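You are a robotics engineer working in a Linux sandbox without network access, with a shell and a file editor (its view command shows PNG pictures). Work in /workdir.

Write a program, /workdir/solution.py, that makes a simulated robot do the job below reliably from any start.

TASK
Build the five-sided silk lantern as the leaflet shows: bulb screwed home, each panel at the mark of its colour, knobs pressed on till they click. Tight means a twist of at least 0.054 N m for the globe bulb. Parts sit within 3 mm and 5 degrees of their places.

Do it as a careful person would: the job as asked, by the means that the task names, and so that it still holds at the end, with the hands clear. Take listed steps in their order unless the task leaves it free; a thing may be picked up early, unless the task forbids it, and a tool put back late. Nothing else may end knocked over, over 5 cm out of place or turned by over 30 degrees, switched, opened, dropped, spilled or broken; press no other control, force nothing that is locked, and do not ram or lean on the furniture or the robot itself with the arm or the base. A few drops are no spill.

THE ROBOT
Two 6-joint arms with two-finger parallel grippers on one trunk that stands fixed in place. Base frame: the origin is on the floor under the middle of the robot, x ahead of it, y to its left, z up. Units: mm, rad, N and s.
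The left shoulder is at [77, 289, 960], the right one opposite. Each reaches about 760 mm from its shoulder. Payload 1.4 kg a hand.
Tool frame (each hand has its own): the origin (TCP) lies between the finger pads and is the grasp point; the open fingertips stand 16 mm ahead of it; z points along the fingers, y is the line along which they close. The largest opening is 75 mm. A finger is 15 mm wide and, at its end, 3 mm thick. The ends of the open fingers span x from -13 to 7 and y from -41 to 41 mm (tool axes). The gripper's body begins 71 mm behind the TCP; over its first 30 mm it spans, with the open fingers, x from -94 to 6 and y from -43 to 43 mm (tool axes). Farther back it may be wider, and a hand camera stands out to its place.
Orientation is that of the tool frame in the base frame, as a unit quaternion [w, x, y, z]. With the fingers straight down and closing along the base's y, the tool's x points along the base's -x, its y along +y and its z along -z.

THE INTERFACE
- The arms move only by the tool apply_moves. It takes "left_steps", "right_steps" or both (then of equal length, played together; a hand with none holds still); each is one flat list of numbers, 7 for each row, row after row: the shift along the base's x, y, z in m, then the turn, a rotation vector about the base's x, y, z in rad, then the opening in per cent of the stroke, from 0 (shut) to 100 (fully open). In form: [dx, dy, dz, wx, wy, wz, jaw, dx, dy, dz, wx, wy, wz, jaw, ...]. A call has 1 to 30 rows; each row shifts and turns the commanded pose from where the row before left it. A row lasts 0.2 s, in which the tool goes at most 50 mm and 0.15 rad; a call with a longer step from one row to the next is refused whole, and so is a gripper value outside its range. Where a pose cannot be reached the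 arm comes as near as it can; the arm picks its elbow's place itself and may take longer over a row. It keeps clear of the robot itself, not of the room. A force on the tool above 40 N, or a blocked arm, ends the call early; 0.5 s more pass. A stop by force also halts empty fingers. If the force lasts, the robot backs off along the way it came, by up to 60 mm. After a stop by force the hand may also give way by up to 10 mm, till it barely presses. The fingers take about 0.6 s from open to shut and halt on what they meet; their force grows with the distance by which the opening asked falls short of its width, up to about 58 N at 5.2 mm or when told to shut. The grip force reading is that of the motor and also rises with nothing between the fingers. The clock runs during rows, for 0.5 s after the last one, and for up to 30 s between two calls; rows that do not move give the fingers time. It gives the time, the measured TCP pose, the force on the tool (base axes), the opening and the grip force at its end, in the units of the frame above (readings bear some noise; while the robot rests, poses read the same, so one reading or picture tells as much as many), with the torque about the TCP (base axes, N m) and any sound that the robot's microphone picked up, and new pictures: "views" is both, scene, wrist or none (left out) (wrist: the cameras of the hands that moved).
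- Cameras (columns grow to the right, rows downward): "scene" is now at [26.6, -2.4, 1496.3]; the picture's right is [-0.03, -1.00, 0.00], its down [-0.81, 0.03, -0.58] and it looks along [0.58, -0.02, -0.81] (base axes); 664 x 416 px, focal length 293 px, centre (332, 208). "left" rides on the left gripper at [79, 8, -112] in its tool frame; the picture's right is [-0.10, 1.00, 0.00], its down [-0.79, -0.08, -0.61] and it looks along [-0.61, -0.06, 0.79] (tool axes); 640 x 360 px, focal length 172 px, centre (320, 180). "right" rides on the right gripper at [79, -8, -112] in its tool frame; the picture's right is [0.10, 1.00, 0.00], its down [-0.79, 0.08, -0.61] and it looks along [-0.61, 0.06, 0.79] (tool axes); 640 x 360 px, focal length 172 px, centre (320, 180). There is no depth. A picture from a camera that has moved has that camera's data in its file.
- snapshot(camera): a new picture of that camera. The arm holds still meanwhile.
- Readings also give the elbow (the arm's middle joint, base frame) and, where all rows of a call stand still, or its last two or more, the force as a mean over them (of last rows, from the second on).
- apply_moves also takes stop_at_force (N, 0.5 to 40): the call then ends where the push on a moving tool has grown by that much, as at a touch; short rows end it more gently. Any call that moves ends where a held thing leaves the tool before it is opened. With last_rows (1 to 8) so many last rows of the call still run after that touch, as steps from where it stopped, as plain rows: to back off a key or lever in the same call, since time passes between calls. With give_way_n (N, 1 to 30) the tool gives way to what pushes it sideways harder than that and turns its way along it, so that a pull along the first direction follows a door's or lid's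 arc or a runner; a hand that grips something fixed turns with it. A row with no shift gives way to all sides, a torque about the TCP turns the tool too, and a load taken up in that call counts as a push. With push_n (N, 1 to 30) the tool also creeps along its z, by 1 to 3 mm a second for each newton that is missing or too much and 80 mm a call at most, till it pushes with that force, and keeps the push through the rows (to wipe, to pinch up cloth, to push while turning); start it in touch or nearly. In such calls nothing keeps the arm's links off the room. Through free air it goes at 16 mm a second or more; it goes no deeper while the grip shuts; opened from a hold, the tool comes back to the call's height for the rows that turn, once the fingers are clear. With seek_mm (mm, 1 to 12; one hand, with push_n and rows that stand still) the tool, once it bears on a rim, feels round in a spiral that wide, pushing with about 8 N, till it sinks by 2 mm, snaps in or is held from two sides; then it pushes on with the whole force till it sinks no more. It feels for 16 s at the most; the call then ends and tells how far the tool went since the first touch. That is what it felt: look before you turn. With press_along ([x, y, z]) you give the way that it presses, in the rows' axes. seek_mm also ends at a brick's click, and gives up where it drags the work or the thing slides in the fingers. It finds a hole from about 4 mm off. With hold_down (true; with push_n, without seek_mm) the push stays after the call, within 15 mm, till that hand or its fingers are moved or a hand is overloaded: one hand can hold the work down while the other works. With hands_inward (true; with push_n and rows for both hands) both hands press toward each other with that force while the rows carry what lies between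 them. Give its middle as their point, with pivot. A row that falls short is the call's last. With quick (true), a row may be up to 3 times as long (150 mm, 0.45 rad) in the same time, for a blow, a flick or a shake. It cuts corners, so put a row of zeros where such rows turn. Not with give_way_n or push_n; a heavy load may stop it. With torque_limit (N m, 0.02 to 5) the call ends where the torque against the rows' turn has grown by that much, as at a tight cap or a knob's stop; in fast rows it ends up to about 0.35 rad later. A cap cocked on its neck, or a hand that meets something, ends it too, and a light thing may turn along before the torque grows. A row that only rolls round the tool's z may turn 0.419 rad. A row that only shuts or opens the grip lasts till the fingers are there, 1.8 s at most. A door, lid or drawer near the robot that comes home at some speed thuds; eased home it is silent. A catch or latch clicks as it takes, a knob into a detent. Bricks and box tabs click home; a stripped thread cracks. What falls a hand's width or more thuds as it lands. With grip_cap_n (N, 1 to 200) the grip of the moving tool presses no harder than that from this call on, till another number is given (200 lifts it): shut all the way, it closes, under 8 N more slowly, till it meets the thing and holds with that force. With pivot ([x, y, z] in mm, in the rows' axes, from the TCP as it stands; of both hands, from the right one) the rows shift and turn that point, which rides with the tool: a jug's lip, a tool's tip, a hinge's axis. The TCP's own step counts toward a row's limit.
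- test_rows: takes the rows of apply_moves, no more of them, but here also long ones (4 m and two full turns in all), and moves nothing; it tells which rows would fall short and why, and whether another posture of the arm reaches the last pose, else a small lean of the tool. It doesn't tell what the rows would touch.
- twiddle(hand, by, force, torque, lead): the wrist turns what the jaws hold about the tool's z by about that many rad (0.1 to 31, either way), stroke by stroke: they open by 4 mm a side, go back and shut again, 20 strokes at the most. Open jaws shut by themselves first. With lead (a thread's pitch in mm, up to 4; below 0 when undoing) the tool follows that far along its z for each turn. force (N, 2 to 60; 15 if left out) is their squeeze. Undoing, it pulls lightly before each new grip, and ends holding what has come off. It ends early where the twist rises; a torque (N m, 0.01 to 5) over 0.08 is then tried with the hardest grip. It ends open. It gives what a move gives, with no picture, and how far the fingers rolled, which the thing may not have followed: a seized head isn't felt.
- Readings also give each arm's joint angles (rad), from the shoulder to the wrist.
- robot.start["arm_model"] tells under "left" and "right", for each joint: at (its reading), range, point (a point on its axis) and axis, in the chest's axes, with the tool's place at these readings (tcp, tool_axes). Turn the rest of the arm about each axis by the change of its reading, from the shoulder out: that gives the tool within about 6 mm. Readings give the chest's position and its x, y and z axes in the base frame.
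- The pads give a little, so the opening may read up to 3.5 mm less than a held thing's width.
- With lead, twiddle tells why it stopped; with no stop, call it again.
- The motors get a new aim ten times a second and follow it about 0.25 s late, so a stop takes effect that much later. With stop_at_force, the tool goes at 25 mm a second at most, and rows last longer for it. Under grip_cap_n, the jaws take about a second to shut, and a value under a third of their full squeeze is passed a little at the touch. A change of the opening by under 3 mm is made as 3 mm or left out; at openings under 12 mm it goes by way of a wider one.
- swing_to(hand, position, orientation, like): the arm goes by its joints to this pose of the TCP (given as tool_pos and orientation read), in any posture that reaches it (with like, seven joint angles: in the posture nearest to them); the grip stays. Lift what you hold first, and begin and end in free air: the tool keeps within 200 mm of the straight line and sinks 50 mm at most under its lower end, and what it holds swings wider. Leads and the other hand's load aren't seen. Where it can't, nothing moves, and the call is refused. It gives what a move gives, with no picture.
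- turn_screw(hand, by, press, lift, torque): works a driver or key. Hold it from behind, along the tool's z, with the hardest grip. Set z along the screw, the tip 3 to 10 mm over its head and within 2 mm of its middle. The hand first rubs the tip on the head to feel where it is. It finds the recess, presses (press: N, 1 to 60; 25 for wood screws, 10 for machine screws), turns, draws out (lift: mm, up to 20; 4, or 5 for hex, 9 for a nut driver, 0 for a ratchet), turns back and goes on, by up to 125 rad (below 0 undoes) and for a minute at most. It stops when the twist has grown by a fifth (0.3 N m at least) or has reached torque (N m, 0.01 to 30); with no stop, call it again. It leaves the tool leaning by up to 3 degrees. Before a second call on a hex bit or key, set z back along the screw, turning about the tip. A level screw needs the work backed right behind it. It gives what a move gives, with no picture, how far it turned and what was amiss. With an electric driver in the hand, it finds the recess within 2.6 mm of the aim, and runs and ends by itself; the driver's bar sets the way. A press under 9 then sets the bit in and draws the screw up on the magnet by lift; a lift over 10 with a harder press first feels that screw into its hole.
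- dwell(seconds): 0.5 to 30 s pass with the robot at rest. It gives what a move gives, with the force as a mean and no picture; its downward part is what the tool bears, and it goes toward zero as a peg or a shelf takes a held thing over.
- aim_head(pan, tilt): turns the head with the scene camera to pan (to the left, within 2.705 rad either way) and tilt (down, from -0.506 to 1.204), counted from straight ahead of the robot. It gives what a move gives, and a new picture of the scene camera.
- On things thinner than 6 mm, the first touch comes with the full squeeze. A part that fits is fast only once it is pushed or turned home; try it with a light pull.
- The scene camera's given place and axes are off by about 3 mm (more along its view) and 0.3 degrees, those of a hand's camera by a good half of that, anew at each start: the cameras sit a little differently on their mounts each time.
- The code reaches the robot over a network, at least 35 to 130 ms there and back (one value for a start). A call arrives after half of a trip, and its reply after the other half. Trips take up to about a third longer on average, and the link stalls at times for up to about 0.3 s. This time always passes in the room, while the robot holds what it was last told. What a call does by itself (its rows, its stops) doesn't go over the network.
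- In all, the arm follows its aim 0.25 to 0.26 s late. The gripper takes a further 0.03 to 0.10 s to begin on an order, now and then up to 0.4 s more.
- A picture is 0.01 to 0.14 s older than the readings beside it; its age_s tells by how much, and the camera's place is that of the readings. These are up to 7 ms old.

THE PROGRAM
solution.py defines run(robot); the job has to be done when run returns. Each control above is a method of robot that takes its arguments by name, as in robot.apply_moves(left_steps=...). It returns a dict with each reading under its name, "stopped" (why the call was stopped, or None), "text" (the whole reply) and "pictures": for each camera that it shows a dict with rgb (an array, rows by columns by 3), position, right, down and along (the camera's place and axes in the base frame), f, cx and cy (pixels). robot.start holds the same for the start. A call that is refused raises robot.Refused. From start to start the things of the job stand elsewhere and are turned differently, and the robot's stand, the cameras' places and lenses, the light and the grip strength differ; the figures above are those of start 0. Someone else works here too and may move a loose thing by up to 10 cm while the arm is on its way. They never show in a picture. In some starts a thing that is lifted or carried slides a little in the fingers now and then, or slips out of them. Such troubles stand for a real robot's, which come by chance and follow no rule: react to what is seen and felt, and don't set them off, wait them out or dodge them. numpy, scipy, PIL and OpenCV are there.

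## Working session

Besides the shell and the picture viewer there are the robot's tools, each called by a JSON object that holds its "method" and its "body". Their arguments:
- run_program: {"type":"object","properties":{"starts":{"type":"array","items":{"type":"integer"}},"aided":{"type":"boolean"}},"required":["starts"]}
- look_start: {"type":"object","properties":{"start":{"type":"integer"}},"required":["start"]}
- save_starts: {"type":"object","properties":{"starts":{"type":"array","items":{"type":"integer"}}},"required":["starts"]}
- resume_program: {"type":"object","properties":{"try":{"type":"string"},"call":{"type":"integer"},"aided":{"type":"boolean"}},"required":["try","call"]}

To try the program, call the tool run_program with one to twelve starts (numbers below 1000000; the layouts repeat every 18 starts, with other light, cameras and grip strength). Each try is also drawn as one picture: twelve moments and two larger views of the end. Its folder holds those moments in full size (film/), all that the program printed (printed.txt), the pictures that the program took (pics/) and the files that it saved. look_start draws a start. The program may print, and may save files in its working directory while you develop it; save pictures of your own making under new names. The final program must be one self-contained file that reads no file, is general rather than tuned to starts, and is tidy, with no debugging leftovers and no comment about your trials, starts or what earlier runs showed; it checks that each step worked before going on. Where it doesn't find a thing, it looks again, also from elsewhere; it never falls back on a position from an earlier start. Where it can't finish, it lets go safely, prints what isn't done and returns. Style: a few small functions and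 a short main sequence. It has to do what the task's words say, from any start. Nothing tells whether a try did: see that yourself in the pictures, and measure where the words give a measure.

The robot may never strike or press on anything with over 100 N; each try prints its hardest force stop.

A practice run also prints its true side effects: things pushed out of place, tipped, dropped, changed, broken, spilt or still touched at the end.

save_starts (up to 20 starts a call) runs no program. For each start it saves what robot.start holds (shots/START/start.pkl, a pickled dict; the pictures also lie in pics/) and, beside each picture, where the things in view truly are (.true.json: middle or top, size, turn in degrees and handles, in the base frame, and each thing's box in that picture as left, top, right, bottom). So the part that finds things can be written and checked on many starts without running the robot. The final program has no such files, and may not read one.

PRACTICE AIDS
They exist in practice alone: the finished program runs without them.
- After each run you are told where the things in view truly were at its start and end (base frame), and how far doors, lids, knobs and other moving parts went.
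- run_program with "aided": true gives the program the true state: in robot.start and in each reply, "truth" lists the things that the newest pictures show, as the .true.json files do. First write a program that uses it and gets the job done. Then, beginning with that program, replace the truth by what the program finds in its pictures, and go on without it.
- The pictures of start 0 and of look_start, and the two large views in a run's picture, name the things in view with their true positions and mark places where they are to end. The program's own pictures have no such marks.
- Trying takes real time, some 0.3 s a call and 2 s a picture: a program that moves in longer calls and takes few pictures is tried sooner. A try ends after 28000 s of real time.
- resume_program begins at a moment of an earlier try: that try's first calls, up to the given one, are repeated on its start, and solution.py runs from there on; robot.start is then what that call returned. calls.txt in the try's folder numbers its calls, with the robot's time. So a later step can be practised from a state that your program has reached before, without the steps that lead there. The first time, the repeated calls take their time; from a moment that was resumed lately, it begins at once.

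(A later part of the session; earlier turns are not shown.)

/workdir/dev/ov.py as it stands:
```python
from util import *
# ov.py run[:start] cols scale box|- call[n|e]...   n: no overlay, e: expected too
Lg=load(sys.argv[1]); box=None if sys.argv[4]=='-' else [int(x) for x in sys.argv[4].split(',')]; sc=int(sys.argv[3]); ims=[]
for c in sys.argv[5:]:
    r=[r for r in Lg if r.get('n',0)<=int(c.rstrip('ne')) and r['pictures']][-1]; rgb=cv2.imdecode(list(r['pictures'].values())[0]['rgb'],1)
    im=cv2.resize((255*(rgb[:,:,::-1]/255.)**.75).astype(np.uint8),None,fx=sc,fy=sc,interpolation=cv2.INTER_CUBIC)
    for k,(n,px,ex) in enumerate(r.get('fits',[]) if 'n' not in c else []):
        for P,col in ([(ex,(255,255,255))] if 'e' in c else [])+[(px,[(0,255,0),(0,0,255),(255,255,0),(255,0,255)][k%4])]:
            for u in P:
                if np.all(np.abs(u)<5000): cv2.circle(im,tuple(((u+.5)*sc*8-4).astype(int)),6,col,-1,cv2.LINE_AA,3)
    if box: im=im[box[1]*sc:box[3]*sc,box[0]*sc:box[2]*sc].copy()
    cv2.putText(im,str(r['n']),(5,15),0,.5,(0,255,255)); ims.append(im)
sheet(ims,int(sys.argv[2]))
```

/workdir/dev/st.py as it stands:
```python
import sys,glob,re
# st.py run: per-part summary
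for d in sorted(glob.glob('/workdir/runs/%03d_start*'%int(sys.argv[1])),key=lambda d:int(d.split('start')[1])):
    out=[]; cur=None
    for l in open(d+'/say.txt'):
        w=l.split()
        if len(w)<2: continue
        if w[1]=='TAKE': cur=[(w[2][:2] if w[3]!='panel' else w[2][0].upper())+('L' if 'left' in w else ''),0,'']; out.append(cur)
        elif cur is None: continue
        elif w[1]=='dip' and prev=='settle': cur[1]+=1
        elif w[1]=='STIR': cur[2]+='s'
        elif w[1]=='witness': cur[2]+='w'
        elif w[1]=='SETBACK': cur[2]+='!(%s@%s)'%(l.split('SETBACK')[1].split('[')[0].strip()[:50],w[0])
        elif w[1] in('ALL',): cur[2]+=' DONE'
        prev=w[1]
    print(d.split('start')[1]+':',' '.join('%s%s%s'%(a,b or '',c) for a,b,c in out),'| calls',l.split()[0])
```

{"method": "run_program", "body": {"starts": [2,3,6], "aided": true}}

```text
start 2: the program ran to its end; ended at 1794 s after 1264 calls; force stops 0; side effects: ln panel1 is still touched; picture: runs/037_start2/film.png
truly, at the start (base frame, mm): lantern base middle [385.0, -187.0, 770.0], turned -173.0 degrees; grooved post middle [513.0, -349.0, 816.0], turned 180.0 degrees; blue silk panel middle [376.0, -417.0, 801.0], turned 1.0 degrees; grooved post middle [513.0, -394.0, 816.0], turned 180.0 degrees; red silk panel middle [377.0, -494.0, 801.0], turned 1.0 degrees; grooved post middle [512.0, -439.0, 816.0], turned 180.0 degrees; yellow silk panel middle [375.0, -386.0, 801.0], turned 1.0 degrees; grooved post middle [512.0, -484.0, 816.0], turned 180.0 degrees; green silk panel middle [376.0, -458.0, 801.0], turned 1.0 degrees; grooved post middle [512.0, -529.0, 816.0], turned 180.0 degrees; purple silk panel middle [378.0, -525.0, 801.0], turned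 1.0 degrees; five-sided crown ring middle [462.0, 75.0, 745.0], turned -90.0 degrees; globe bulb middle [445.0, 250.0, 756.0], turned 75.0 degrees; brass ball knob middle [333.0, 23.0, 750.0], turned 107.0 degrees; brass ball knob middle [319.0, -32.0, 750.0], turned -75.0 degrees; brass ball knob middle [276.0, 38.0, 750.0], turned -139.0 degrees
truly, at the end (base frame, mm): lantern base middle [337.0, -170.0, 770.0], turned 162.0 degrees; grooved post middle [398.0, -117.0, 832.0], turned 36.0 degrees; blue silk panel middle [358.0, -216.0, 829.0], turned 18.0 degrees; grooved post middle [399.0, -202.0, 832.0], turned -36.0 degrees; red silk panel middle [402.0, -162.0, 974.0], turned 88.0 degrees; grooved post middle [317.0, -91.0, 832.0], turned 108.0 degrees; yellow silk panel middle [357.0, -104.0, 829.0], turned -18.0 degrees; grooved post middle [318.0, -229.0, 832.0], turned -107.0 degrees; green silk panel middle [293.0, -127.0, 829.0], turned 54.0 degrees; grooved post middle [268.0, -161.0, 832.0], turned 180.0 degrees; purple silk panel middle [379.0, -525.0, 801.0], turned 2.0 degrees; five-sided crown ring middle [462.0, 75.0, 745.0], turned -90.0 degrees; globe bulb middle [340.0, -160.0, 818.0], turned 85.0 degrees; brass ball knob middle [333.0, 23.0, 750.0], turned 107.0 degrees; brass ball knob middle [319.0, -32.0, 750.0], turned -75.0 degrees; brass ball knob middle [276.0, 38.0, 750.0], turned -139.0 degrees
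617   [apply_moves]  right hand out of reach, approached as far as the arm can: row 3 (row 3: joint 4 at its end (1 is at the shoulder); short by 3.0 mm and 0.0 rad)
Trying again, as the right arm was stopped: out of reach
Trying again, as the red panel does not go in
Trying again, as the red panel does not go in
1264 SETBACK the red panel does not go in ['persist', 'set_panel', 'build_in', 'bring', 'put', 'enter']

start 3: the program ran to its end; ended at 732 s after 422 calls; force stops 0; side effects: ln panel4 is still touched; picture: runs/037_start3/film.png
truly, at the start (base frame, mm): lantern base middle [353.0, -152.0, 770.0], turned -94.0 degrees; grooved post middle [447.0, -340.0, 816.0], turned -179.0 degrees; blue silk panel middle [310.0, -343.0, 801.0], turned 10.0 degrees; grooved post middle [448.0, -385.0, 816.0], turned -179.0 degrees; red silk panel middle [323.0, -419.0, 801.0], turned 10.0 degrees; grooved post middle [448.0, -430.0, 816.0], turned -179.0 degrees; yellow silk panel middle [304.0, -312.0, 801.0], turned 10.0 degrees; grooved post middle [449.0, -475.0, 816.0], turned -179.0 degrees; green silk panel middle [317.0, -383.0, 801.0], turned 10.0 degrees; grooved post middle [450.0, -520.0, 816.0], turned -179.0 degrees; purple silk panel middle [329.0, -450.0, 801.0], turned 10.0 degrees; five-sided crown ring middle [414.0, 128.0, 745.0], turned -86.0 degrees; globe bulb middle [302.0, 276.0, 756.0], turned -57.0 degrees; brass ball knob middle [260.0, 10.0, 750.0], turned -53.0 degrees; brass ball knob middle [210.0, 63.0, 750.0], turned -30.0 degrees; brass ball knob middle [271.0, 195.0, 750.0], turned -84.0 degrees
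truly, at the end (base frame, mm): lantern base middle [350.0, -129.0, 770.0], turned -68.0 degrees; grooved post middle [408.0, -106.0, 832.0], turned 22.0 degrees; blue silk panel middle [372.0, -83.0, 829.0], turned -32.0 degrees; grooved post middle [336.0, -62.0, 832.0], turned 95.0 degrees; red silk panel middle [304.0, -88.0, 829.0], turned 39.0 degrees; grooved post middle [388.0, -188.0, 832.0], turned -50.0 degrees; yellow silk panel middle [286.0, -155.0, 829.0], turned 113.0 degrees; grooved post middle [271.0, -116.0, 832.0], turned 166.0 degrees; green silk panel middle [346.0, -192.0, 829.0], turned 5.0 degrees; grooved post middle [303.0, -195.0, 832.0], turned -122.0 degrees; purple silk panel middle [334.0, -454.0, 895.0], turned 15.0 degrees; five-sided crown ring middle [414.0, 128.0, 745.0], turned -86.0 degrees; globe bulb middle [341.0, -133.0, 818.0], turned 51.0 degrees; brass ball knob middle [260.0, 10.0, 750.0], turned -53.0 degrees; brass ball knob middle [210.0, 63.0, 750.0], turned -30.0 degrees; brass ball knob middle [271.0, 195.0, 750.0], turned -84.0 degrees
166   [apply_moves]  the right forearm leant on something, up to 4 N
167   [apply_moves]  the right forearm leant on something, up to 4 N
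168   [apply_moves]  the right forearm leant on something, up to 4 N
169   [apply_moves]  the right forearm leant on something, up to 5 N
170   [apply_moves]  the right forearm leant on something, up to 6 N
171   [apply_moves]  the right forearm leant on something, up to 5 N
227   [apply_moves]  the right forearm leant on something, up to 5 N
Trying again, as the purple panel slipped
Trying again, as the purple panel slipped
Trying again, as the purple panel slipped
422 SETBACK the purple panel slipped ['persist', 'set_panel', 'build_in', 'bring', 'put', 'check_hold']

start 6: the program ran to its end; ended at 723 s after 454 calls; force stops 0; side effects: ln panel0 is still touched; picture: runs/037_start6/film.png
truly, at the start (base frame, mm): lantern base middle [321.0, -136.0, 770.0], turned 111.0 degrees; grooved post middle [449.0, -342.0, 816.0], turned 172.0 degrees; blue silk panel middle [309.0, -394.0, 801.0], turned -7.0 degrees; grooved post middle [442.0, -386.0, 816.0], turned 172.0 degrees; red silk panel middle [300.0, -470.0, 801.0], turned -7.0 degrees; grooved post middle [436.0, -431.0, 816.0], turned 172.0 degrees; yellow silk panel middle [313.0, -362.0, 801.0], turned -7.0 degrees; grooved post middle [430.0, -476.0, 816.0], turned 172.0 degrees; green silk panel middle [304.0, -434.0, 801.0], turned -7.0 degrees; grooved post middle [424.0, -520.0, 816.0], turned 172.0 degrees; purple silk panel middle [297.0, -501.0, 801.0], turned -7.0 degrees; five-sided crown ring middle [420.0, 119.0, 745.0], turned -88.0 degrees; globe bulb middle [292.0, 283.0, 757.0], turned 178.0 degrees; brass ball knob middle [221.0, 34.0, 750.0], turned 27.0 degrees; brass ball knob middle [264.0, 59.0, 750.0], turned -60.0 degrees; brass ball knob middle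 [206.0, 137.0, 750.0], turned 35.0 degrees
truly, at the end (base frame, mm): lantern base middle [322.0, -129.0, 770.0], turned 99.0 degrees; grooved post middle [382.0, -77.0, 832.0], turned 44.0 degrees; blue silk panel middle [311.0, -395.0, 904.0], turned -4.0 degrees; grooved post middle [395.0, -161.0, 832.0], turned -27.0 degrees; red silk panel middle [301.0, -470.0, 801.0], turned -6.0 degrees; grooved post middle [299.0, -63.0, 832.0], turned 117.0 degrees; yellow silk panel middle [389.0, -119.0, 829.0], turned 99.0 degrees; grooved post middle [320.0, -199.0, 832.0], turned -100.0 degrees; green silk panel middle [305.0, -434.0, 801.0], turned -6.0 degrees; grooved post middle [260.0, -138.0, 832.0], turned -171.0 degrees; purple silk panel middle [298.0, -501.0, 801.0], turned -6.0 degrees; five-sided crown ring middle [420.0, 119.0, 745.0], turned -88.0 degrees; globe bulb middle [332.0, -128.0, 818.0], turned 88.0 degrees; brass ball knob middle [221.0, 34.0, 750.0], turned 27.0 degrees; brass ball knob middle [264.0, 59.0, 750.0], turned -60.0 degrees; brass ball knob middle [206.0, 137.0, 750.0], turned 35.0 degrees
Trying again, as the blue panel slipped
Trying again, as the blue panel slipped
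Trying again, as the blue panel slipped
454 SETBACK the blue panel slipped ['persist', 'set_panel', 'build_in', 'bring', 'put', 'check_hold']
```

```bash
cd /workdir; python dev/st.py 37; echo; sed -n '/TAKE red/,$p' runs/037_start2/say.txt | cut -c1-170 | head -120
```

```text
2: buL1 po1 po1 po1 po1 po1 Y1 B1 G2sssw R60w!(the right arm was stopped: out of reach@617)w!(the red panel does not go in@849)w!(the red panel does not go in@1072)w!(the red panel does not go in@1264) | calls 1264
3: buL1 po1 po1 po1 po1 po1 Y1 B1 G1w R1s P!(the purple panel slipped@416)!(the purple panel slipped@418)!(the purple panel slipped@420)!(the purple panel slipped@422) | calls 422
6: buL1 po2 po3 po5w po2 po2 Y3 B!(the blue panel slipped@448)!(the blue panel slipped@450)!(the blue panel slipped@452)!(the blue panel slipped@454) | calls 454

414 TAKE red panel right cost 0.6 lean 30 30 [378.7 -492.1 746.4]
417     r see panel rack 327/0.74 [-5.3 -3.0 0.9 -1.0 0.7 0.3] 
417     r see red panel 54/0.64 [-0.1 0.8 -0.0 0.8 -0.0 0.9] 
423     r see panel rack 348/0.78 [-0.6 -1.8 -0.0 -0.2 0.4 -0.4] 
423     r see red panel 67/0.56 [0.6 1.7 -0.1 0.8 0.0 1.7] 
429   gripped 3.2 [-0.7 0.0 -0.9 0.0 -0.6 0.0] F [-0.9 0.2 0.2]
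431     r held red panel 39/0.44 [-0.0 0.5 0.0 -0.2 -0.0 -0.0] BAD
433     r see base 342/0.70 [-0.9 3.3 -2.2 0.6 0.4 -0.6] 
433     r held red panel 43/0.46 [0.0 1.1 -0.0 -0.8 -0.0 -1.3] BAD
438    glide [1.0 -2.5 116.3 0.5 0.2 -0.0] F [-0.7 -1.7 0.0] o 3.2
439     r see base 349/0.65 [0.3 0.9 -0.5 0.0 -0.1 0.1] 
439     r held red panel 53/0.54 [0.0 0.6 -0.0 -0.6 -0.0 -1.4] 
441    settle [0.5 -0.6 117.4 0.9 0.2 0.2] F [0.2 0.4 -0.9] o 3.2
444    dip [2.8 -3.4 112.1 1.7 0.1 0.2] F [0.2 1.2 3.5] o 3.2
445    dip [4.3 -7.5 112.1 1.7 -0.0 0.1] F [-1.8 2.7 4.5] o 3.2
447    dip [5.1 -8.8 114.2 1.4 -0.2 0.3] F [-0.0 1.0 -1.7] o 3.2
454    settle [-0.7 0.3 113.9 3.0 0.8 0.0] F [-0.2 0.6 -0.2] o 3.2
456    dip [2.1 -3.6 112.2 3.2 0.4 0.1] F [-2.1 2.1 3.7] o 3.2
457    dip [4.8 -6.4 112.0 3.3 0.0 0.1] F [-0.6 2.3 3.9] o 3.2
459    dip [6.2 -9.7 115.3 2.7 -0.2 0.2] F [-0.5 0.4 -0.9] o 3.2
466    settle [-0.7 0.5 116.5 4.5 0.9 0.1] F [0.6 0.5 -0.0] o 3.2
468    dip [1.9 -2.1 112.1 5.3 0.7 0.1] F [-0.7 2.2 3.9] o 3.2
469    dip [4.4 -4.7 112.0 5.4 0.4 0.1] F [-0.8 2.2 4.8] o 3.2
471    dip [5.9 -7.5 115.1 4.8 0.0 0.2] F [-0.7 0.4 -0.4] o 3.2
472    glide [0.1 -1.6 119.6 -0.1 -0.2 0.9] F [0.2 -1.7 0.3] o 3.2
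473    glide [1.5 -5.4 141.9 -0.6 -0.2 -0.0] F [-0.6 0.6 -1.8] o 3.2
474   witness at [153.8 139.2 125.5] lean 29
475     r see base 363/0.68 [0.4 0.4 -0.1 0.2 -0.1 0.0] 
476     l see base 300/0.70 [0.7 0.8 -0.8 -0.1 -0.4 -0.4] 
476     l held red panel 58/0.73 [0.8 -0.6 -1.4 0.0 -0.0 -0.3] 
476     r held red panel 49/0.47 [0.0 0.8 -0.0 -0.2 0.0 0.3] BAD
477    settle [-0.1 0.6 141.7 0.9 0.3 0.1] F [-1.0 2.0 -1.4] o 3.2
478    glide [2.3 -2.6 117.5 0.5 0.2 0.3] F [-0.3 -2.2 0.0] o 3.2
479     r see base 341/0.70 [-1.3 0.5 -0.3 -0.0 0.1 -0.0] 
480     l see base 266/0.64 [-1.1 0.4 0.0 0.0 0.0 -0.0] 
480     l held red panel 60/0.78 [-0.2 -0.1 -0.1 0.0 -0.4 -0.0] 
480     r held red panel 61/0.57 [0.0 -0.0 -0.0 -0.0 0.0 -0.1] 
484    settle [0.5 -1.1 118.0 0.9 0.1 -0.1] F [0.4 -0.9 -0.0] o 3.2
486    dip [2.4 -5.2 112.9 1.5 0.3 -0.0] F [-1.4 2.3 3.6] o 3.2
488    dip [5.5 -10.1 112.7 1.6 -0.1 0.1] F [-1.0 1.6 5.7] o 3.2
490    dip [6.5 -11.2 113.9 1.3 -0.3 0.1] F [0.2 0.8 -0.7] o 3.2
497    settle [-0.3 0.2 113.9 3.2 0.7 0.1] F [-0.7 1.4 -1.2] o 3.2
498    dip [1.5 -3.7 112.5 3.3 0.6 0.1] F [-1.0 2.7 3.8] o 3.2
499    dip [4.4 -7.3 112.5 3.3 0.2 0.1] F [-1.1 1.8 4.1] o 3.2
501    dip [5.7 -10.8 116.0 2.6 -0.1 0.1] F [0.1 1.0 -1.3] o 3.2
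506    settle [0.0 -1.6 122.0 4.1 1.0 0.0] F [-0.7 1.5 -1.1] o 3.2
509    dip [2.8 -4.4 111.8 5.6 1.0 0.0] F [0.0 1.0 3.5] o 3.2
510    dip [5.2 -7.0 111.9 5.6 0.6 0.1] F [-1.8 2.5 3.7] o 3.2
512    dip [6.5 -10.0 114.4 5.2 0.4 0.2] F [0.0 -0.5 -0.2] o 3.2
513    glide [1.3 -3.0 120.5 0.0 -0.4 0.1] F [0.4 -2.6 0.3] o 3.2
514    glide [2.0 -6.3 145.2 -0.9 -0.6 0.1] F [-0.5 -0.0 -0.3] o 3.2
515     r see base 358/0.67 [0.9 -0.0 1.0 0.1 -0.1 0.0] 
516     l see base 83/0.21 [-0.9 -0.9 -0.1 0.0 -0.0 0.0] BAD
516     r held red panel 61/0.53 [-0.0 0.0 -0.0 -0.0 -0.0 0.0] 
517    settle [-0.5 1.3 145.4 0.3 0.3 -0.1] F [-0.3 0.7 -1.9] o 3.2
518    glide [1.0 -2.6 120.8 0.1 0.2 -0.1] F [0.3 -1.5 1.2] o 3.2
519     r see base 358/0.70 [-0.2 -0.6 -0.3 -0.0 0.1 0.0] 
520     l see base 92/0.23 [-1.4 -0.9 -0.1 0.0 -0.0 -0.1] BAD
520     r held red panel 62/0.55 [0.0 0.1 0.0 0.0 0.0 0.0] 
524    settle [0.7 -1.4 121.5 0.2 -0.1 0.0] F [-0.5 -0.6 0.5] o 3.2
525    dip [0.8 -2.2 110.7 1.8 0.4 0.0] F [-1.7 1.3 1.7] o 3.2
527    dip [5.5 -7.9 110.3 1.9 -0.3 0.1] F [-1.8 1.8 5.3] o 3.2
529    dip [5.9 -9.3 114.1 1.6 -0.3 0.3] F [-0.3 0.5 -0.7] o 3.2
534    settle [-0.1 -1.3 116.2 2.9 0.7 0.0] F [0.2 1.3 -1.4] o 3.2
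537    dip [2.6 -6.4 111.6 3.5 0.6 -0.0] F [-0.7 0.7 2.9] o 3.2
538    dip [5.4 -10.5 111.4 3.8 0.3 0.0] F [-1.1 1.9 3.8] o 3.2
539    dip [6.2 -11.9 114.3 3.5 0.1 0.0] F [-1.0 1.9 -0.3] o 3.2
542    settle [0.8 -1.0 117.0 5.3 1.1 0.3] F [-0.3 1.5 -0.9] o 3.2
545    dip [3.7 -4.3 112.0 6.1 0.9 0.3] F [-0.5 2.7 4.0] o 3.2
546    dip [5.8 -7.3 112.3 6.3 0.7 0.4] F [-1.1 1.9 4.4] o 3.2
548    dip [7.2 -9.8 115.6 5.9 0.4 0.4] F [-1.3 1.3 -1.3] o 3.2
549    glide [0.8 -3.4 122.4 0.1 0.0 -0.2] F [-1.1 -2.8 0.2] o 3.2
550    glide [1.5 -7.5 145.4 -1.0 -0.2 -0.1] F [-0.7 0.1 -1.2] o 3.2
551     r see base 375/0.72 [0.4 0.0 -0.4 0.0 -0.1 0.1] 
552     l see base 70/0.17 [-0.5 -0.1 -0.0 0.0 -0.0 -0.1] BAD
552     r held red panel 54/0.48 [0.0 -0.1 0.0 0.0 0.0 -0.1] BAD
554    settle [-1.0 1.6 146.3 0.6 0.3 -0.1] F [-0.5 0.4 -0.9] o 3.2
555    glide [0.6 -4.4 120.0 -0.2 0.1 -0.1] F [0.5 -1.8 0.4] o 3.2
556     r see base 353/0.68 [0.1 -0.1 0.3 -0.0 -0.0 -0.2] 
557     l see base 72/0.17 [-0.8 -0.1 -0.0 0.0 -0.0 -0.1] BAD
557     r held red panel 54/0.48 [-0.0 0.2 -0.0 -0.0 0.0 0.0] BAD
561    settle [0.9 -2.2 124.9 0.2 0.0 -0.1] F [-1.2 -0.0 -1.3] o 3.2
562    dip [1.0 -0.9 111.4 2.7 0.6 -0.1] F [0.1 2.2 1.3] o 3.2
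563    dip [3.7 -6.9 111.4 2.6 0.4 -0.0] F [-0.6 1.8 3.6] o 3.2
564    dip [5.0 -9.9 116.1 2.1 0.2 -0.0] F [-1.3 0.7 -0.5] o 3.2
567    settle [0.4 -1.8 120.0 3.4 0.7 0.2] F [0.1 1.5 -1.4] o 3.2
570    dip [2.6 -6.3 111.4 4.6 0.8 0.2] F [-0.4 1.8 3.3] o 3.2
571    dip [5.3 -10.9 111.1 4.7 0.6 0.3] F [-1.8 1.9 3.9] o 3.2
572    dip [6.3 -13.9 115.3 4.2 0.4 0.3] F [0.2 0.1 -1.2] o 3.2
574    settle [0.7 -1.6 120.7 6.3 1.4 0.2] F [-0.3 1.8 -1.5] o 3.2
577    dip [2.7 -3.7 112.4 7.7 1.5 0.2] F [-1.2 1.1 4.2] o 3.2
579    dip [9.0 -6.8 112.0 8.3 0.4 0.3] F [-1.4 2.2 6.8] o 3.2
580    dip [10.0 -11.2 116.8 7.5 0.2 0.3] F [-0.8 1.1 -0.3] o 3.2
581    glide [0.1 -4.6 120.1 0.1 -0.0 -0.2] F [-0.1 -1.1 0.7] o 3.2
582    glide [2.3 -7.6 146.4 -0.9 -0.2 -0.1] F [0.2 0.8 -0.4] o 3.2
583     r see base 345/0.71 [-0.4 0.4 -0.5 -0.0 0.1 -0.2] 
584     l see base 120/0.33 [-5.5 0.2 -0.1 0.0 -0.0 -0.6] BAD
584     r held red panel 55/0.47 [0.0 -0.1 -0.0 0.0 0.0 -0.1] BAD
585    settle [-0.2 1.2 149.6 0.6 0.2 0.1] F [0.6 0.8 -1.7] o 3.2
586    glide [0.9 -2.9 121.1 0.2 0.1 0.1] F [0.5 -2.2 0.3] o 3.2
587     r see base 374/0.72 [0.0 0.1 -0.6 -0.1 0.0 0.1] 
588     l see base 157/0.44 [-7.0 1.2 -0.1 -0.0 -0.0 -0.6] BAD
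588     r held red panel 59/0.54 [0.0 0.0 0.0 0.0 -0.0 -0.0] 
593    settle [0.5 -2.4 126.8 0.1 -0.0 0.1] F [-0.1 0.6 -0.6] o 3.2
596    dip [3.7 -6.4 112.7 2.2 0.1 0.2] F [-0.7 2.4 4.2] o 3.2
597    dip [5.8 -9.8 112.6 2.5 -0.1 0.2] F [-0.6 2.6 3.7] o 3.2
598    dip [7.5 -12.9 115.8 1.9 -0.4 0.2] F [0.5 1.3 -2.2] o 3.2
600    settle [0.9 -1.9 120.6 3.7 0.8 0.1] F [0.4 1.3 -2.0] o 3.2
603    dip [4.2 -7.5 112.3 4.9 0.7 0.1] F [-0.9 1.6 4.2] o 3.2
605    dip [10.0 -10.7 111.6 5.8 -0.1 0.2] F [-0.9 2.0 6.2] o 3.2
606    dip [10.7 -13.4 116.7 5.1 -0.3 0.3] F [-0.0 1.8 -0.8] o 3.2
613    settle [1.9 -7.7 146.4 5.4 0.8 0.1] F [0.9 0.3 -0.6] o 3.2
616    dip [3.2 -3.5 113.2 11.0 1.8 -0.0] F [-0.4 1.8 3.1] o 3.2
617   [apply_moves]  right hand out of reach, approached as far as the arm can: row 3 (row 3: joint 4 at its end (1 is at the shoulder); short by 3.0 mm and 0.0 rad)
617 SETBACK the right arm was stopped: out of reach ['set_panel', 'build_in', 'bring', 'put', 'enter', '<genexpr>', 'peck', 'dip', 'play']
621    glide [-1.5 0.8 117.2 0.0 -0.2 -0.2] F [0.2 -2.5 1.2] o 3.2
622     r held red panel 57/0.51 [-0.0 0.1 -0.0 -0.1 0.0 0.0] 
625     r see base 353/0.70 [0.1 -0.6 0.2 -0.2 -0.0 0.1] 
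625     r held red panel 66/0.58 [0.0 -0.0 -0.0 0.0 0.0 -0.1] 
626    settle [0.7 -1.0 138.9 -0.4 -0.2 -0.0] F [-0.7 1.8 -1.0] o 3.2
```

```bash
cd /workdir; tail -30 runs/037_start3/say.txt | cut -c1-170; echo; tail -30 runs/037_start6/say.txt | cut -c1-170; echo; grep -n -B12 -A12 "^166 " runs/037_start3/say.txt | cut -c1-170
```

```text
390    settle [0.9 0.5 114.9 -0.0 -0.1 0.1] F [2.0 0.3 0.4] o 3.1
391    dip [0.1 0.4 110.5 -0.1 0.6 0.1] F [0.1 -0.2 1.3] o 3.1
392    dip [-2.8 0.2 102.3 -0.2 2.3 0.2] F [-0.4 0.1 0.8] o 3.1
393    glide [-2.5 0.7 70.7 -0.0 0.4 0.1] F [1.1 1.0 -0.7] o 3.1
394    glide [-0.8 0.4 41.2 -0.1 -0.1 0.0] F [-0.1 0.6 0.4] o 3.1
395    glide [0.2 0.8 20.0 0.0 -0.5 0.0] F [-1.4 0.8 7.8] o 3.1
396    glide [0.3 0.7 13.9 0.0 -0.7 0.0] F [-1.5 0.4 15.8] o 3.1
397    glide [0.1 0.8 12.4 0.0 -0.7 0.1] F [-1.9 0.2 14.6] o 3.1
398    STIR [1.7 1.4 2.6 0.0 -0.7 -0.4] F [2.0 -0.1 5.1] o 3.1
399    glide [2.4 1.2 2.1 -0.0 -0.8 -0.3] F [-0.3 0.5 5.5] o 3.1
400    bear [2.2 1.6 1.9 0.1 -0.8 -0.3] F [0.2 0.2 7.7] o 3.1
401    bear [2.6 1.3 2.3 0.1 -0.8 -0.3] F [-0.2 0.2 6.0] o 3.1
404     r see base 504/0.66 [1.1 2.5 0.6 0.1 -0.1 0.2] 
404     r see red panel 17/0.89 [0.1 0.0 -0.0 0.0 0.1 -0.2] 
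404    truth blue [47.8 34.4 89.0] y-54 t0; red [-17.2 55.2 89.0] y17 t0; yellow [-58.9 -0.1 89.0] y91 t0; green [-17.2 -56.9 89.0] y-17 t0;
405 CHECKPOINT s13
405 TAKE purple panel right cost 0.3 lean 10 10 [330.3 -449.8 746.7]
407     r see panel rack 335/0.73 [-6.1 -1.3 0.2 -0.0 0.4 -0.1] 
407     r see purple panel 34/0.51 [3.1 -1.3 0.2 -3.6 -0.8 1.7] 
411     r see panel rack 359/0.79 [-2.2 0.7 0.5 -0.1 0.4 -0.3] 
411     r see purple panel 28/0.25 [0.4 0.4 0.0 0.7 0.2 2.1] BAD
414   gripped 3.1 [0.0 0.0 -2.1 0.0 0.4 0.0] F [-0.1 0.4 1.4]
416     r held purple panel 24/0.20 [-0.0 -1.7 0.0 -1.0 -0.0 0.2] BAD
416 SETBACK the purple panel slipped ['set_panel', 'build_in', 'bring', 'put', 'check_hold']
418     r held purple panel 15/0.16 [-0.0 -1.7 0.0 -1.0 -0.0 0.1] BAD
418 SETBACK the purple panel slipped ['set_panel', 'build_in', 'bring', 'put', 'check_hold']
420     r held purple panel 12/0.16 [-0.0 -1.5 0.0 -1.1 0.0 0.1] BAD
420 SETBACK the purple panel slipped ['set_panel', 'build_in', 'bring', 'put', 'check_hold']
422     r held purple panel 18/0.23 [-0.0 -2.1 0.0 -0.7 -0.0 0.4] BAD
422 SETBACK the purple panel slipped ['persist', 'set_panel', 'build_in', 'bring', 'put', 'check_hold']

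415    dip [0.3 2.3 111.6 3.0 0.9 0.1] F [-1.0 0.8 3.4] o 3.1
417    dip [0.8 2.3 111.0 3.6 1.0 0.1] F [-0.4 2.7 6.1] o 3.1
418    dip [0.5 2.6 113.7 3.6 0.9 -0.0] F [0.5 0.5 -0.4] o 3.1
425    settle [-0.2 1.5 113.9 3.3 1.2 0.0] F [0.4 1.3 -0.6] o 3.1
426    dip [0.3 2.8 107.5 4.3 1.3 0.0] F [-0.5 1.3 -0.6] o 3.1
427    dip [-0.2 4.0 100.8 5.4 1.7 0.0] F [-1.3 2.9 -0.9] o 3.1
428    glide [0.6 -0.2 71.7 0.3 -0.0 -0.1] F [0.9 -1.5 0.4] o 3.1
429    glide [0.7 -0.2 43.7 0.3 -0.0 -0.1] F [-0.3 -0.2 1.1] o 3.1
430    glide [0.7 -0.2 16.0 0.3 -0.1 -0.1] F [-0.5 0.2 1.1] o 3.1
431    glide [0.2 0.3 1.4 0.3 0.0 -0.1] F [0.2 0.6 4.5] o 3.1
432    bear [0.1 0.7 1.2 0.4 0.1 -0.1] F [0.5 0.1 4.8] o 3.1
433    bear [0.4 0.2 1.7 0.3 0.1 -0.1] F [-0.1 0.8 2.8] o 3.1
436     r see base 636/0.68 [0.2 -0.1 0.0 0.1 0.1 -0.2] 
436     r see yellow panel 13/0.87 [-0.1 0.1 0.0 0.1 -0.3 0.3] 
436    truth yellow [-57.6 0.6 89.0] y-90 t0;
437 CHECKPOINT s10
437 TAKE blue panel right cost 0.3 lean 10 10 [309.8 -402.6 745.1]
439     r see panel rack 296/0.76 [-5.0 5.9 2.1 0.1 0.5 0.4] 
439     r see blue panel 16/0.23 [1.1 2.5 -0.0 -0.5 0.1 3.1] BAD
441     r see panel rack 287/0.74 [-0.1 1.0 -0.4 0.0 0.3 0.1] 
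441     r see blue panel 23/0.34 [-1.0 0.6 -0.0 -1.0 0.1 -1.0] BAD
446   gripped 3.1 [-0.5 0.0 -1.5 0.0 -0.2 0.0] F [-0.1 0.1 1.0]
448     r held blue panel 26/0.34 [0.0 0.2 0.0 -0.1 0.0 0.1] BAD
448 SETBACK the blue panel slipped ['set_panel', 'build_in', 'bring', 'put', 'check_hold']
450     r held blue panel 22/0.27 [0.0 0.8 0.0 -0.6 -0.0 0.1] BAD
450 SETBACK the blue panel slipped ['set_panel', 'build_in', 'bring', 'put', 'check_hold']
452     r held blue panel 21/0.26 [0.0 0.2 0.0 -0.1 0.0 0.0] BAD
452 SETBACK the blue panel slipped ['set_panel', 'build_in', 'bring', 'put', 'check_hold']
454     r held blue panel 24/0.25 [0.0 0.8 0.0 -0.5 -0.0 0.0] BAD
454 SETBACK the blue panel slipped ['persist', 'set_panel', 'build_in', 'bring', 'put', 'check_hold']

56-153    glide [0.0 -0.2 -0.9 -0.1 0.1 -0.1] F [1.9 0.2 3.3] o 21.6
57-154    bear [-0.6 -0.2 -1.6 -0.1 -0.1 -0.0] F [2.2 0.2 4.9] o 21.6
58-155    bear [-0.3 -0.1 -1.1 -0.0 -0.2 -0.1] F [1.2 0.0 1.5] o 21.6
59-158     r see base 419/0.88 [0.1 -0.6 -0.3 -0.1 0.0 -0.0] 
60-158     r see post 103/0.83 [-0.3 -0.5 -0.3 -0.4 -0.3 0.1] 
61-158    truth post [71.6 -0.0 92.0] y1 t0;
62-159 CHECKPOINT s4
63-159 TAKE post right cost 0.1 lean 0 0 [446.0 -380.7 758.6]
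64-161     r see post rack 342/0.79 [3.7 1.4 -0.6 -0.1 -0.1 -0.0] 
65-161     r see post 80/0.78 [0.3 0.0 -0.0 0.1 -0.2 0.0] 
66-164     r see post rack 317/0.79 [-0.2 -1.9 0.4 -0.1 -0.0 -0.2] 
67-164     r see post 79/0.77 [0.1 0.2 -0.1 0.6 -0.2 0.0] 
68:166   [apply_moves]  the right forearm leant on something, up to 4 N
69-167   [apply_moves]  the right forearm leant on something, up to 4 N
70-168   [apply_moves]  the right forearm leant on something, up to 4 N
71-169   [apply_moves]  the right forearm leant on something, up to 5 N
72-170   [apply_moves]  the right forearm leant on something, up to 6 N
73-170   gripped 21.6 [4.1 0.0 3.7 0.0 0.6 0.0] F [-0.5 0.7 0.5]
74-171   [apply_moves]  the right forearm leant on something, up to 5 N
75-172     r held post 105/0.88 [2.3 -1.7 -0.0 -0.5 0.8 0.2] 
76-174     r see base 325/0.89 [-0.4 -0.2 -0.8 0.2 0.1 -0.1] 
77-174     r held post 88/0.73 [0.1 -0.2 -0.0 0.0 0.1 -0.0] 
78-176    glide [0.2 -0.8 21.9 -0.1 -0.1 -0.1] F [-0.1 0.3 0.1] o 21.6
79-177     r see base 323/0.89 [0.4 0.1 -0.1 0.1 -0.0 -0.0] 
80-177     r held post 83/0.69 [1.2 -0.1 -0.1 0.1 0.6 -0.0] 
```

```bash
cd /workdir/dev; cat util.py a33.py; python ov.py 37:2 2 2 - 476 480 479 516; cp ../tmp/a.png ../tmp/b.png;  python ov.py 37:3 2 2 - 164n 411 416 416n
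```

```text
import sys,glob,pickle,os,json,time
_src=''.join(open(f).read() for f in sorted(glob.glob('/workdir/src/p*.py')))
exec(compile(_src,'src','exec'))
np.set_printoptions(precision=2,suppress=True,linewidth=180)
def overlay(pic,items,sc=3,box=None,gamma=0.7,rad=6):
    im=cv2.resize((255*(pic.rgb[:,:,::-1]/255.)**gamma).astype(np.uint8),None,fx=sc,fy=sc,interpolation=cv2.INTER_CUBIC)
    for k,P in enumerate(items):
        if isinstance(P,tuple): P=P[0].outline(P[1],pic.eye,P[2] if len(P)>2 else ())[0]
        for u in pic.pixels(np.array(P,float).reshape(-1,3)):
            if np.all(np.abs(u)<5000): cv2.circle(im,tuple(((u+.5)*sc*8-4).astype(int)),rad,[(0,255,0),(0,0,255),(255,255,0),(255,0,255)][k%4],-1,cv2.LINE_AA,3)
    if box is not None: box=[int(max(b,0)) for b in box]; im=im[box[1]*sc:box[3]*sc,box[0]*sc:box[2]*sc]
    return im
def sheet(ims,cols,name='/workdir/tmp/a.png'):
    H=max(i.shape[0] for i in ims); W=max(i.shape[1] for i in ims); rows=(len(ims)+cols-1)//cols
    g=np.zeros((rows*H,cols*W,3),np.uint8)
    for k,i in enumerate(ims): g[k//cols*H:k//cols*H+i.shape[0],k%cols*W:k%cols*W+i.shape[1]]=i
    cv2.imwrite(name,g)
def load(n):
    n,_,s=str(n).partition(':'); return pickle.load(open(glob.glob(f'/workdir/runs/{int(n):03d}_start{s or "*"}/log.pkl')[0],'rb'))
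def truth_base(t): return upright(t['centre'],rad(t['yaw']+90))@shift(-10.13,0,-30)
def shots(n):
    out=[]
    last={}
    for r in load(n):
        last.update({k:v for k,v in r.items() if k.endswith('opening')})
        if 'cam' in r:
            p=Picture(r['pictures'][r['arm']]); p.pose=r['cam']; p.r=r; p.tool=r['tool']; p.occ=gripper_shape(last[r['arm']+'_opening']).solids(r['tool'],1.0); out.append(p)
    return out
def fitparams(fn,par,views,free,reaches=(3,2,1.5,1.5,1.2,1.2),sig=(3,3,3,2,2,2),verbose=True):
    """views: list of [pic, pose, others]; poses are refitted (weak prior); par dict; free names"""
    n=len(free); exp=[v[1].copy() for v in views]
    for reach in reaches:
        H=np.eye(n)*1e-2; g=np.zeros(n); keepers=[]; tot=0; ok=0; ss=0
        S=fn(**par); Sd=[fn(**{**par,k:par[k]+1e-3}) for k in free]
        for v,e in zip(views,exp):
            pic,P,oth=v; pts,tan,lay=S.outline(P,pic.eye,oth); px,nr=pic.outward(pts,tan); keep=pic.contains(px)
            D=[]
            for s in Sd:
                p2=s.outline(P,pic.eye,oth)[0]
                if len(p2)!=len(pts):
                    from scipy.spatial import cKDTree; p2=p2[cKDTree(p2).query(pts)[1]]
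                D.append((((pic.pixels(p2)-px)*nr).sum(1)/1e-3).clip(-20,20))
            D=np.array(D).T[keep]
            f=Fit.__new__(Fit); f.pose=P; A,gap,ql=f.measure(pic,oth,S,reach)
            w=(ql>0.08)/(1+(gap/(0.4*reach))**2)**2/0.25
            pr=np.linalg.inv(spread(sig)); Hpp=A.T*w@A+pr; bp=A.T@(w*gap)+pr@twist_to(P,e); Hpd=A.T*w@D
            Hi=np.linalg.inv(Hpp); H+=D.T*w@D-Hpd.T@Hi@Hpd; g+=D.T@(w*gap)-Hpd.T@Hi@bp; keepers.append((Hi,bp,Hpd))
            good=(ql>0.08)&(np.abs(gap)<0.6); tot+=len(gap); ok+=good.sum(); ss+=(gap[good]**2).sum()
        d=np.linalg.solve(H,g)
        for k,x in zip(free,d): par[k]+=x
        for v,(Hi,bp,Hpd) in zip(views,keepers): v[1]=nudged(v[1],Hi@(bp-Hpd@d))
    if verbose: print({k:(round(float(par[k]),2),round(float(s),2)) for k,s in zip(free,np.sqrt(np.diag(np.linalg.inv(H))))},ok,tot,round((ss/max(ok,1))**.5,2))
    return par
def probe(pic,pts):
    px=pic.pixels(np.array(pts,float)).round().astype(int); return np.array(tones(cv2.blur(pic.rgb,(3,3))[px[:,1],px[:,0]])).T

def picture_of(r,cam=None):
    d=dict(list(r['pictures'].values())[0]); d['rgb']=cv2.imdecode(d['rgb'],1); p=Picture(d)
    if cam is not None: p.pose=cam
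    return p
def cases(run,key=''):
    for r in load(run):
        for c in r.get('refit',[]):
            if key in c['tag']:
                get=lambda n: globals()[n] if isinstance(n,str) else globals()[n[0]][n[1]]
                yield dict(c,n=r['n'],pic=picture_of(r,c['cam']),shape=Group(*[(get(n),at) for n,at in c['members']]),others=[o.astype(float) for o in c['others']],truth=r.get('truth'))
if os.path.exists('/workdir/tmp/a.png'): os.remove('/workdir/tmp/a.png')
from util import *
import util
class Fake:
    Refused=Exception
    def __init__(s,f):
        s.L=pickle.load(open(f,'rb')); s.start=s.L[0]; s.r=next(r for r in s.L if r['call']=='aim_head')
    def aim_head(s,**k): return s.r
def fake_room(f):
    room=Room(Fake(f)); room.parked={'left','right'}; return room
def saved_room(s):
    room=fake_room(f'/workdir/runs/021_start{s}/log.pkl'); d=pickle.load(open(f'/workdir/tmp/room{s}.pkl','rb')); room.leaflet=d['leaflet']; room.table=d['table']; room.furniture+=[Thing('leaflet',LEAFLET_STAND,room.leaflet),Thing("furniture", furniture_shape(), room.table)]; stock(room)
    for t,(n,P) in zip(room.things,d['things']):
        t.name,t.pose=n,P
        if n.endswith(' panel'): t.shape=PANELS[n.split()[0]]
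    room.marks=d['marks']; return room
if __name__=='__main__':
  ims=[]; _bf=util.best_fit
  def bf(*a,**k):
    f=_bf(*a,**k); sh.append('%.2f'%(f[1])); return f
  util.best_fit=bf
  for s in map(int,sys.argv[2:]):
    room=fake_room(glob.glob(f'/workdir/runs/{int(sys.argv[1]):03d}_start{s}/log.pkl')[0]); t=time.time(); sh=[]; survey(room); T=room.robot.r['truth']
    room.leaflet=room.furniture[1].pose; pickle.dump(dict(leaflet=room.leaflet,table=room.table,things=[(t.name,t.pose) for t in room.things],marks=room.marks),open(f'/workdir/tmp/room{s}.pkl','wb'))
    out=[]
    for th in room.things:
        c={'base':[10.13,0,30],'ring':[0,0,5],'bulb':[0,0,32.5],'post':[0,0,58],'knob':[0,0,10]}.get(th.name,[0,0,55])
        key=th.name.split()[0] if 'rack' not in th.name else 'xx'; tt=[x for x in T if key in x['name'] and (key!='bulb' or 'globe' in x['name'])]
        if tt and key not in('post','knob','ring'):
            d=min(np.linalg.norm(place(th.pose@r,np.array(c,float))[:2]-x['centre'][:2]) for x in tt for r in (spins(5) if key=='base' else spins(1))); out.append('%s%.0f'%(key[0:2],d))
    tb=truth_base([x for x in T if 'base' in x['name']][0]); k0=round((heading(tb[:3,0])-heading(room.base.pose[:3,0]))/FIFTH)
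    print(s,' '.join(sh),'|',' '.join(out),''.join(room.marks[(k+k0)%5][0] for k in range(5)),'%.0fs'%(time.time()-t))
    p=Picture(room.robot.r['pictures']['scene']); c=p.pixels(place(room.leaflet,np.array([-180.,-200,0])))
    ims.append(overlay(p,[(th.shape,th.pose,room.solids(th)) for th in room.things],2,(c[0]-130,c[1]-70,c[0]+130,c[1]+90),rad=4))
  sheet(ims,3,'/workdir/tmp/a%s.png'%sys.argv[2])
```

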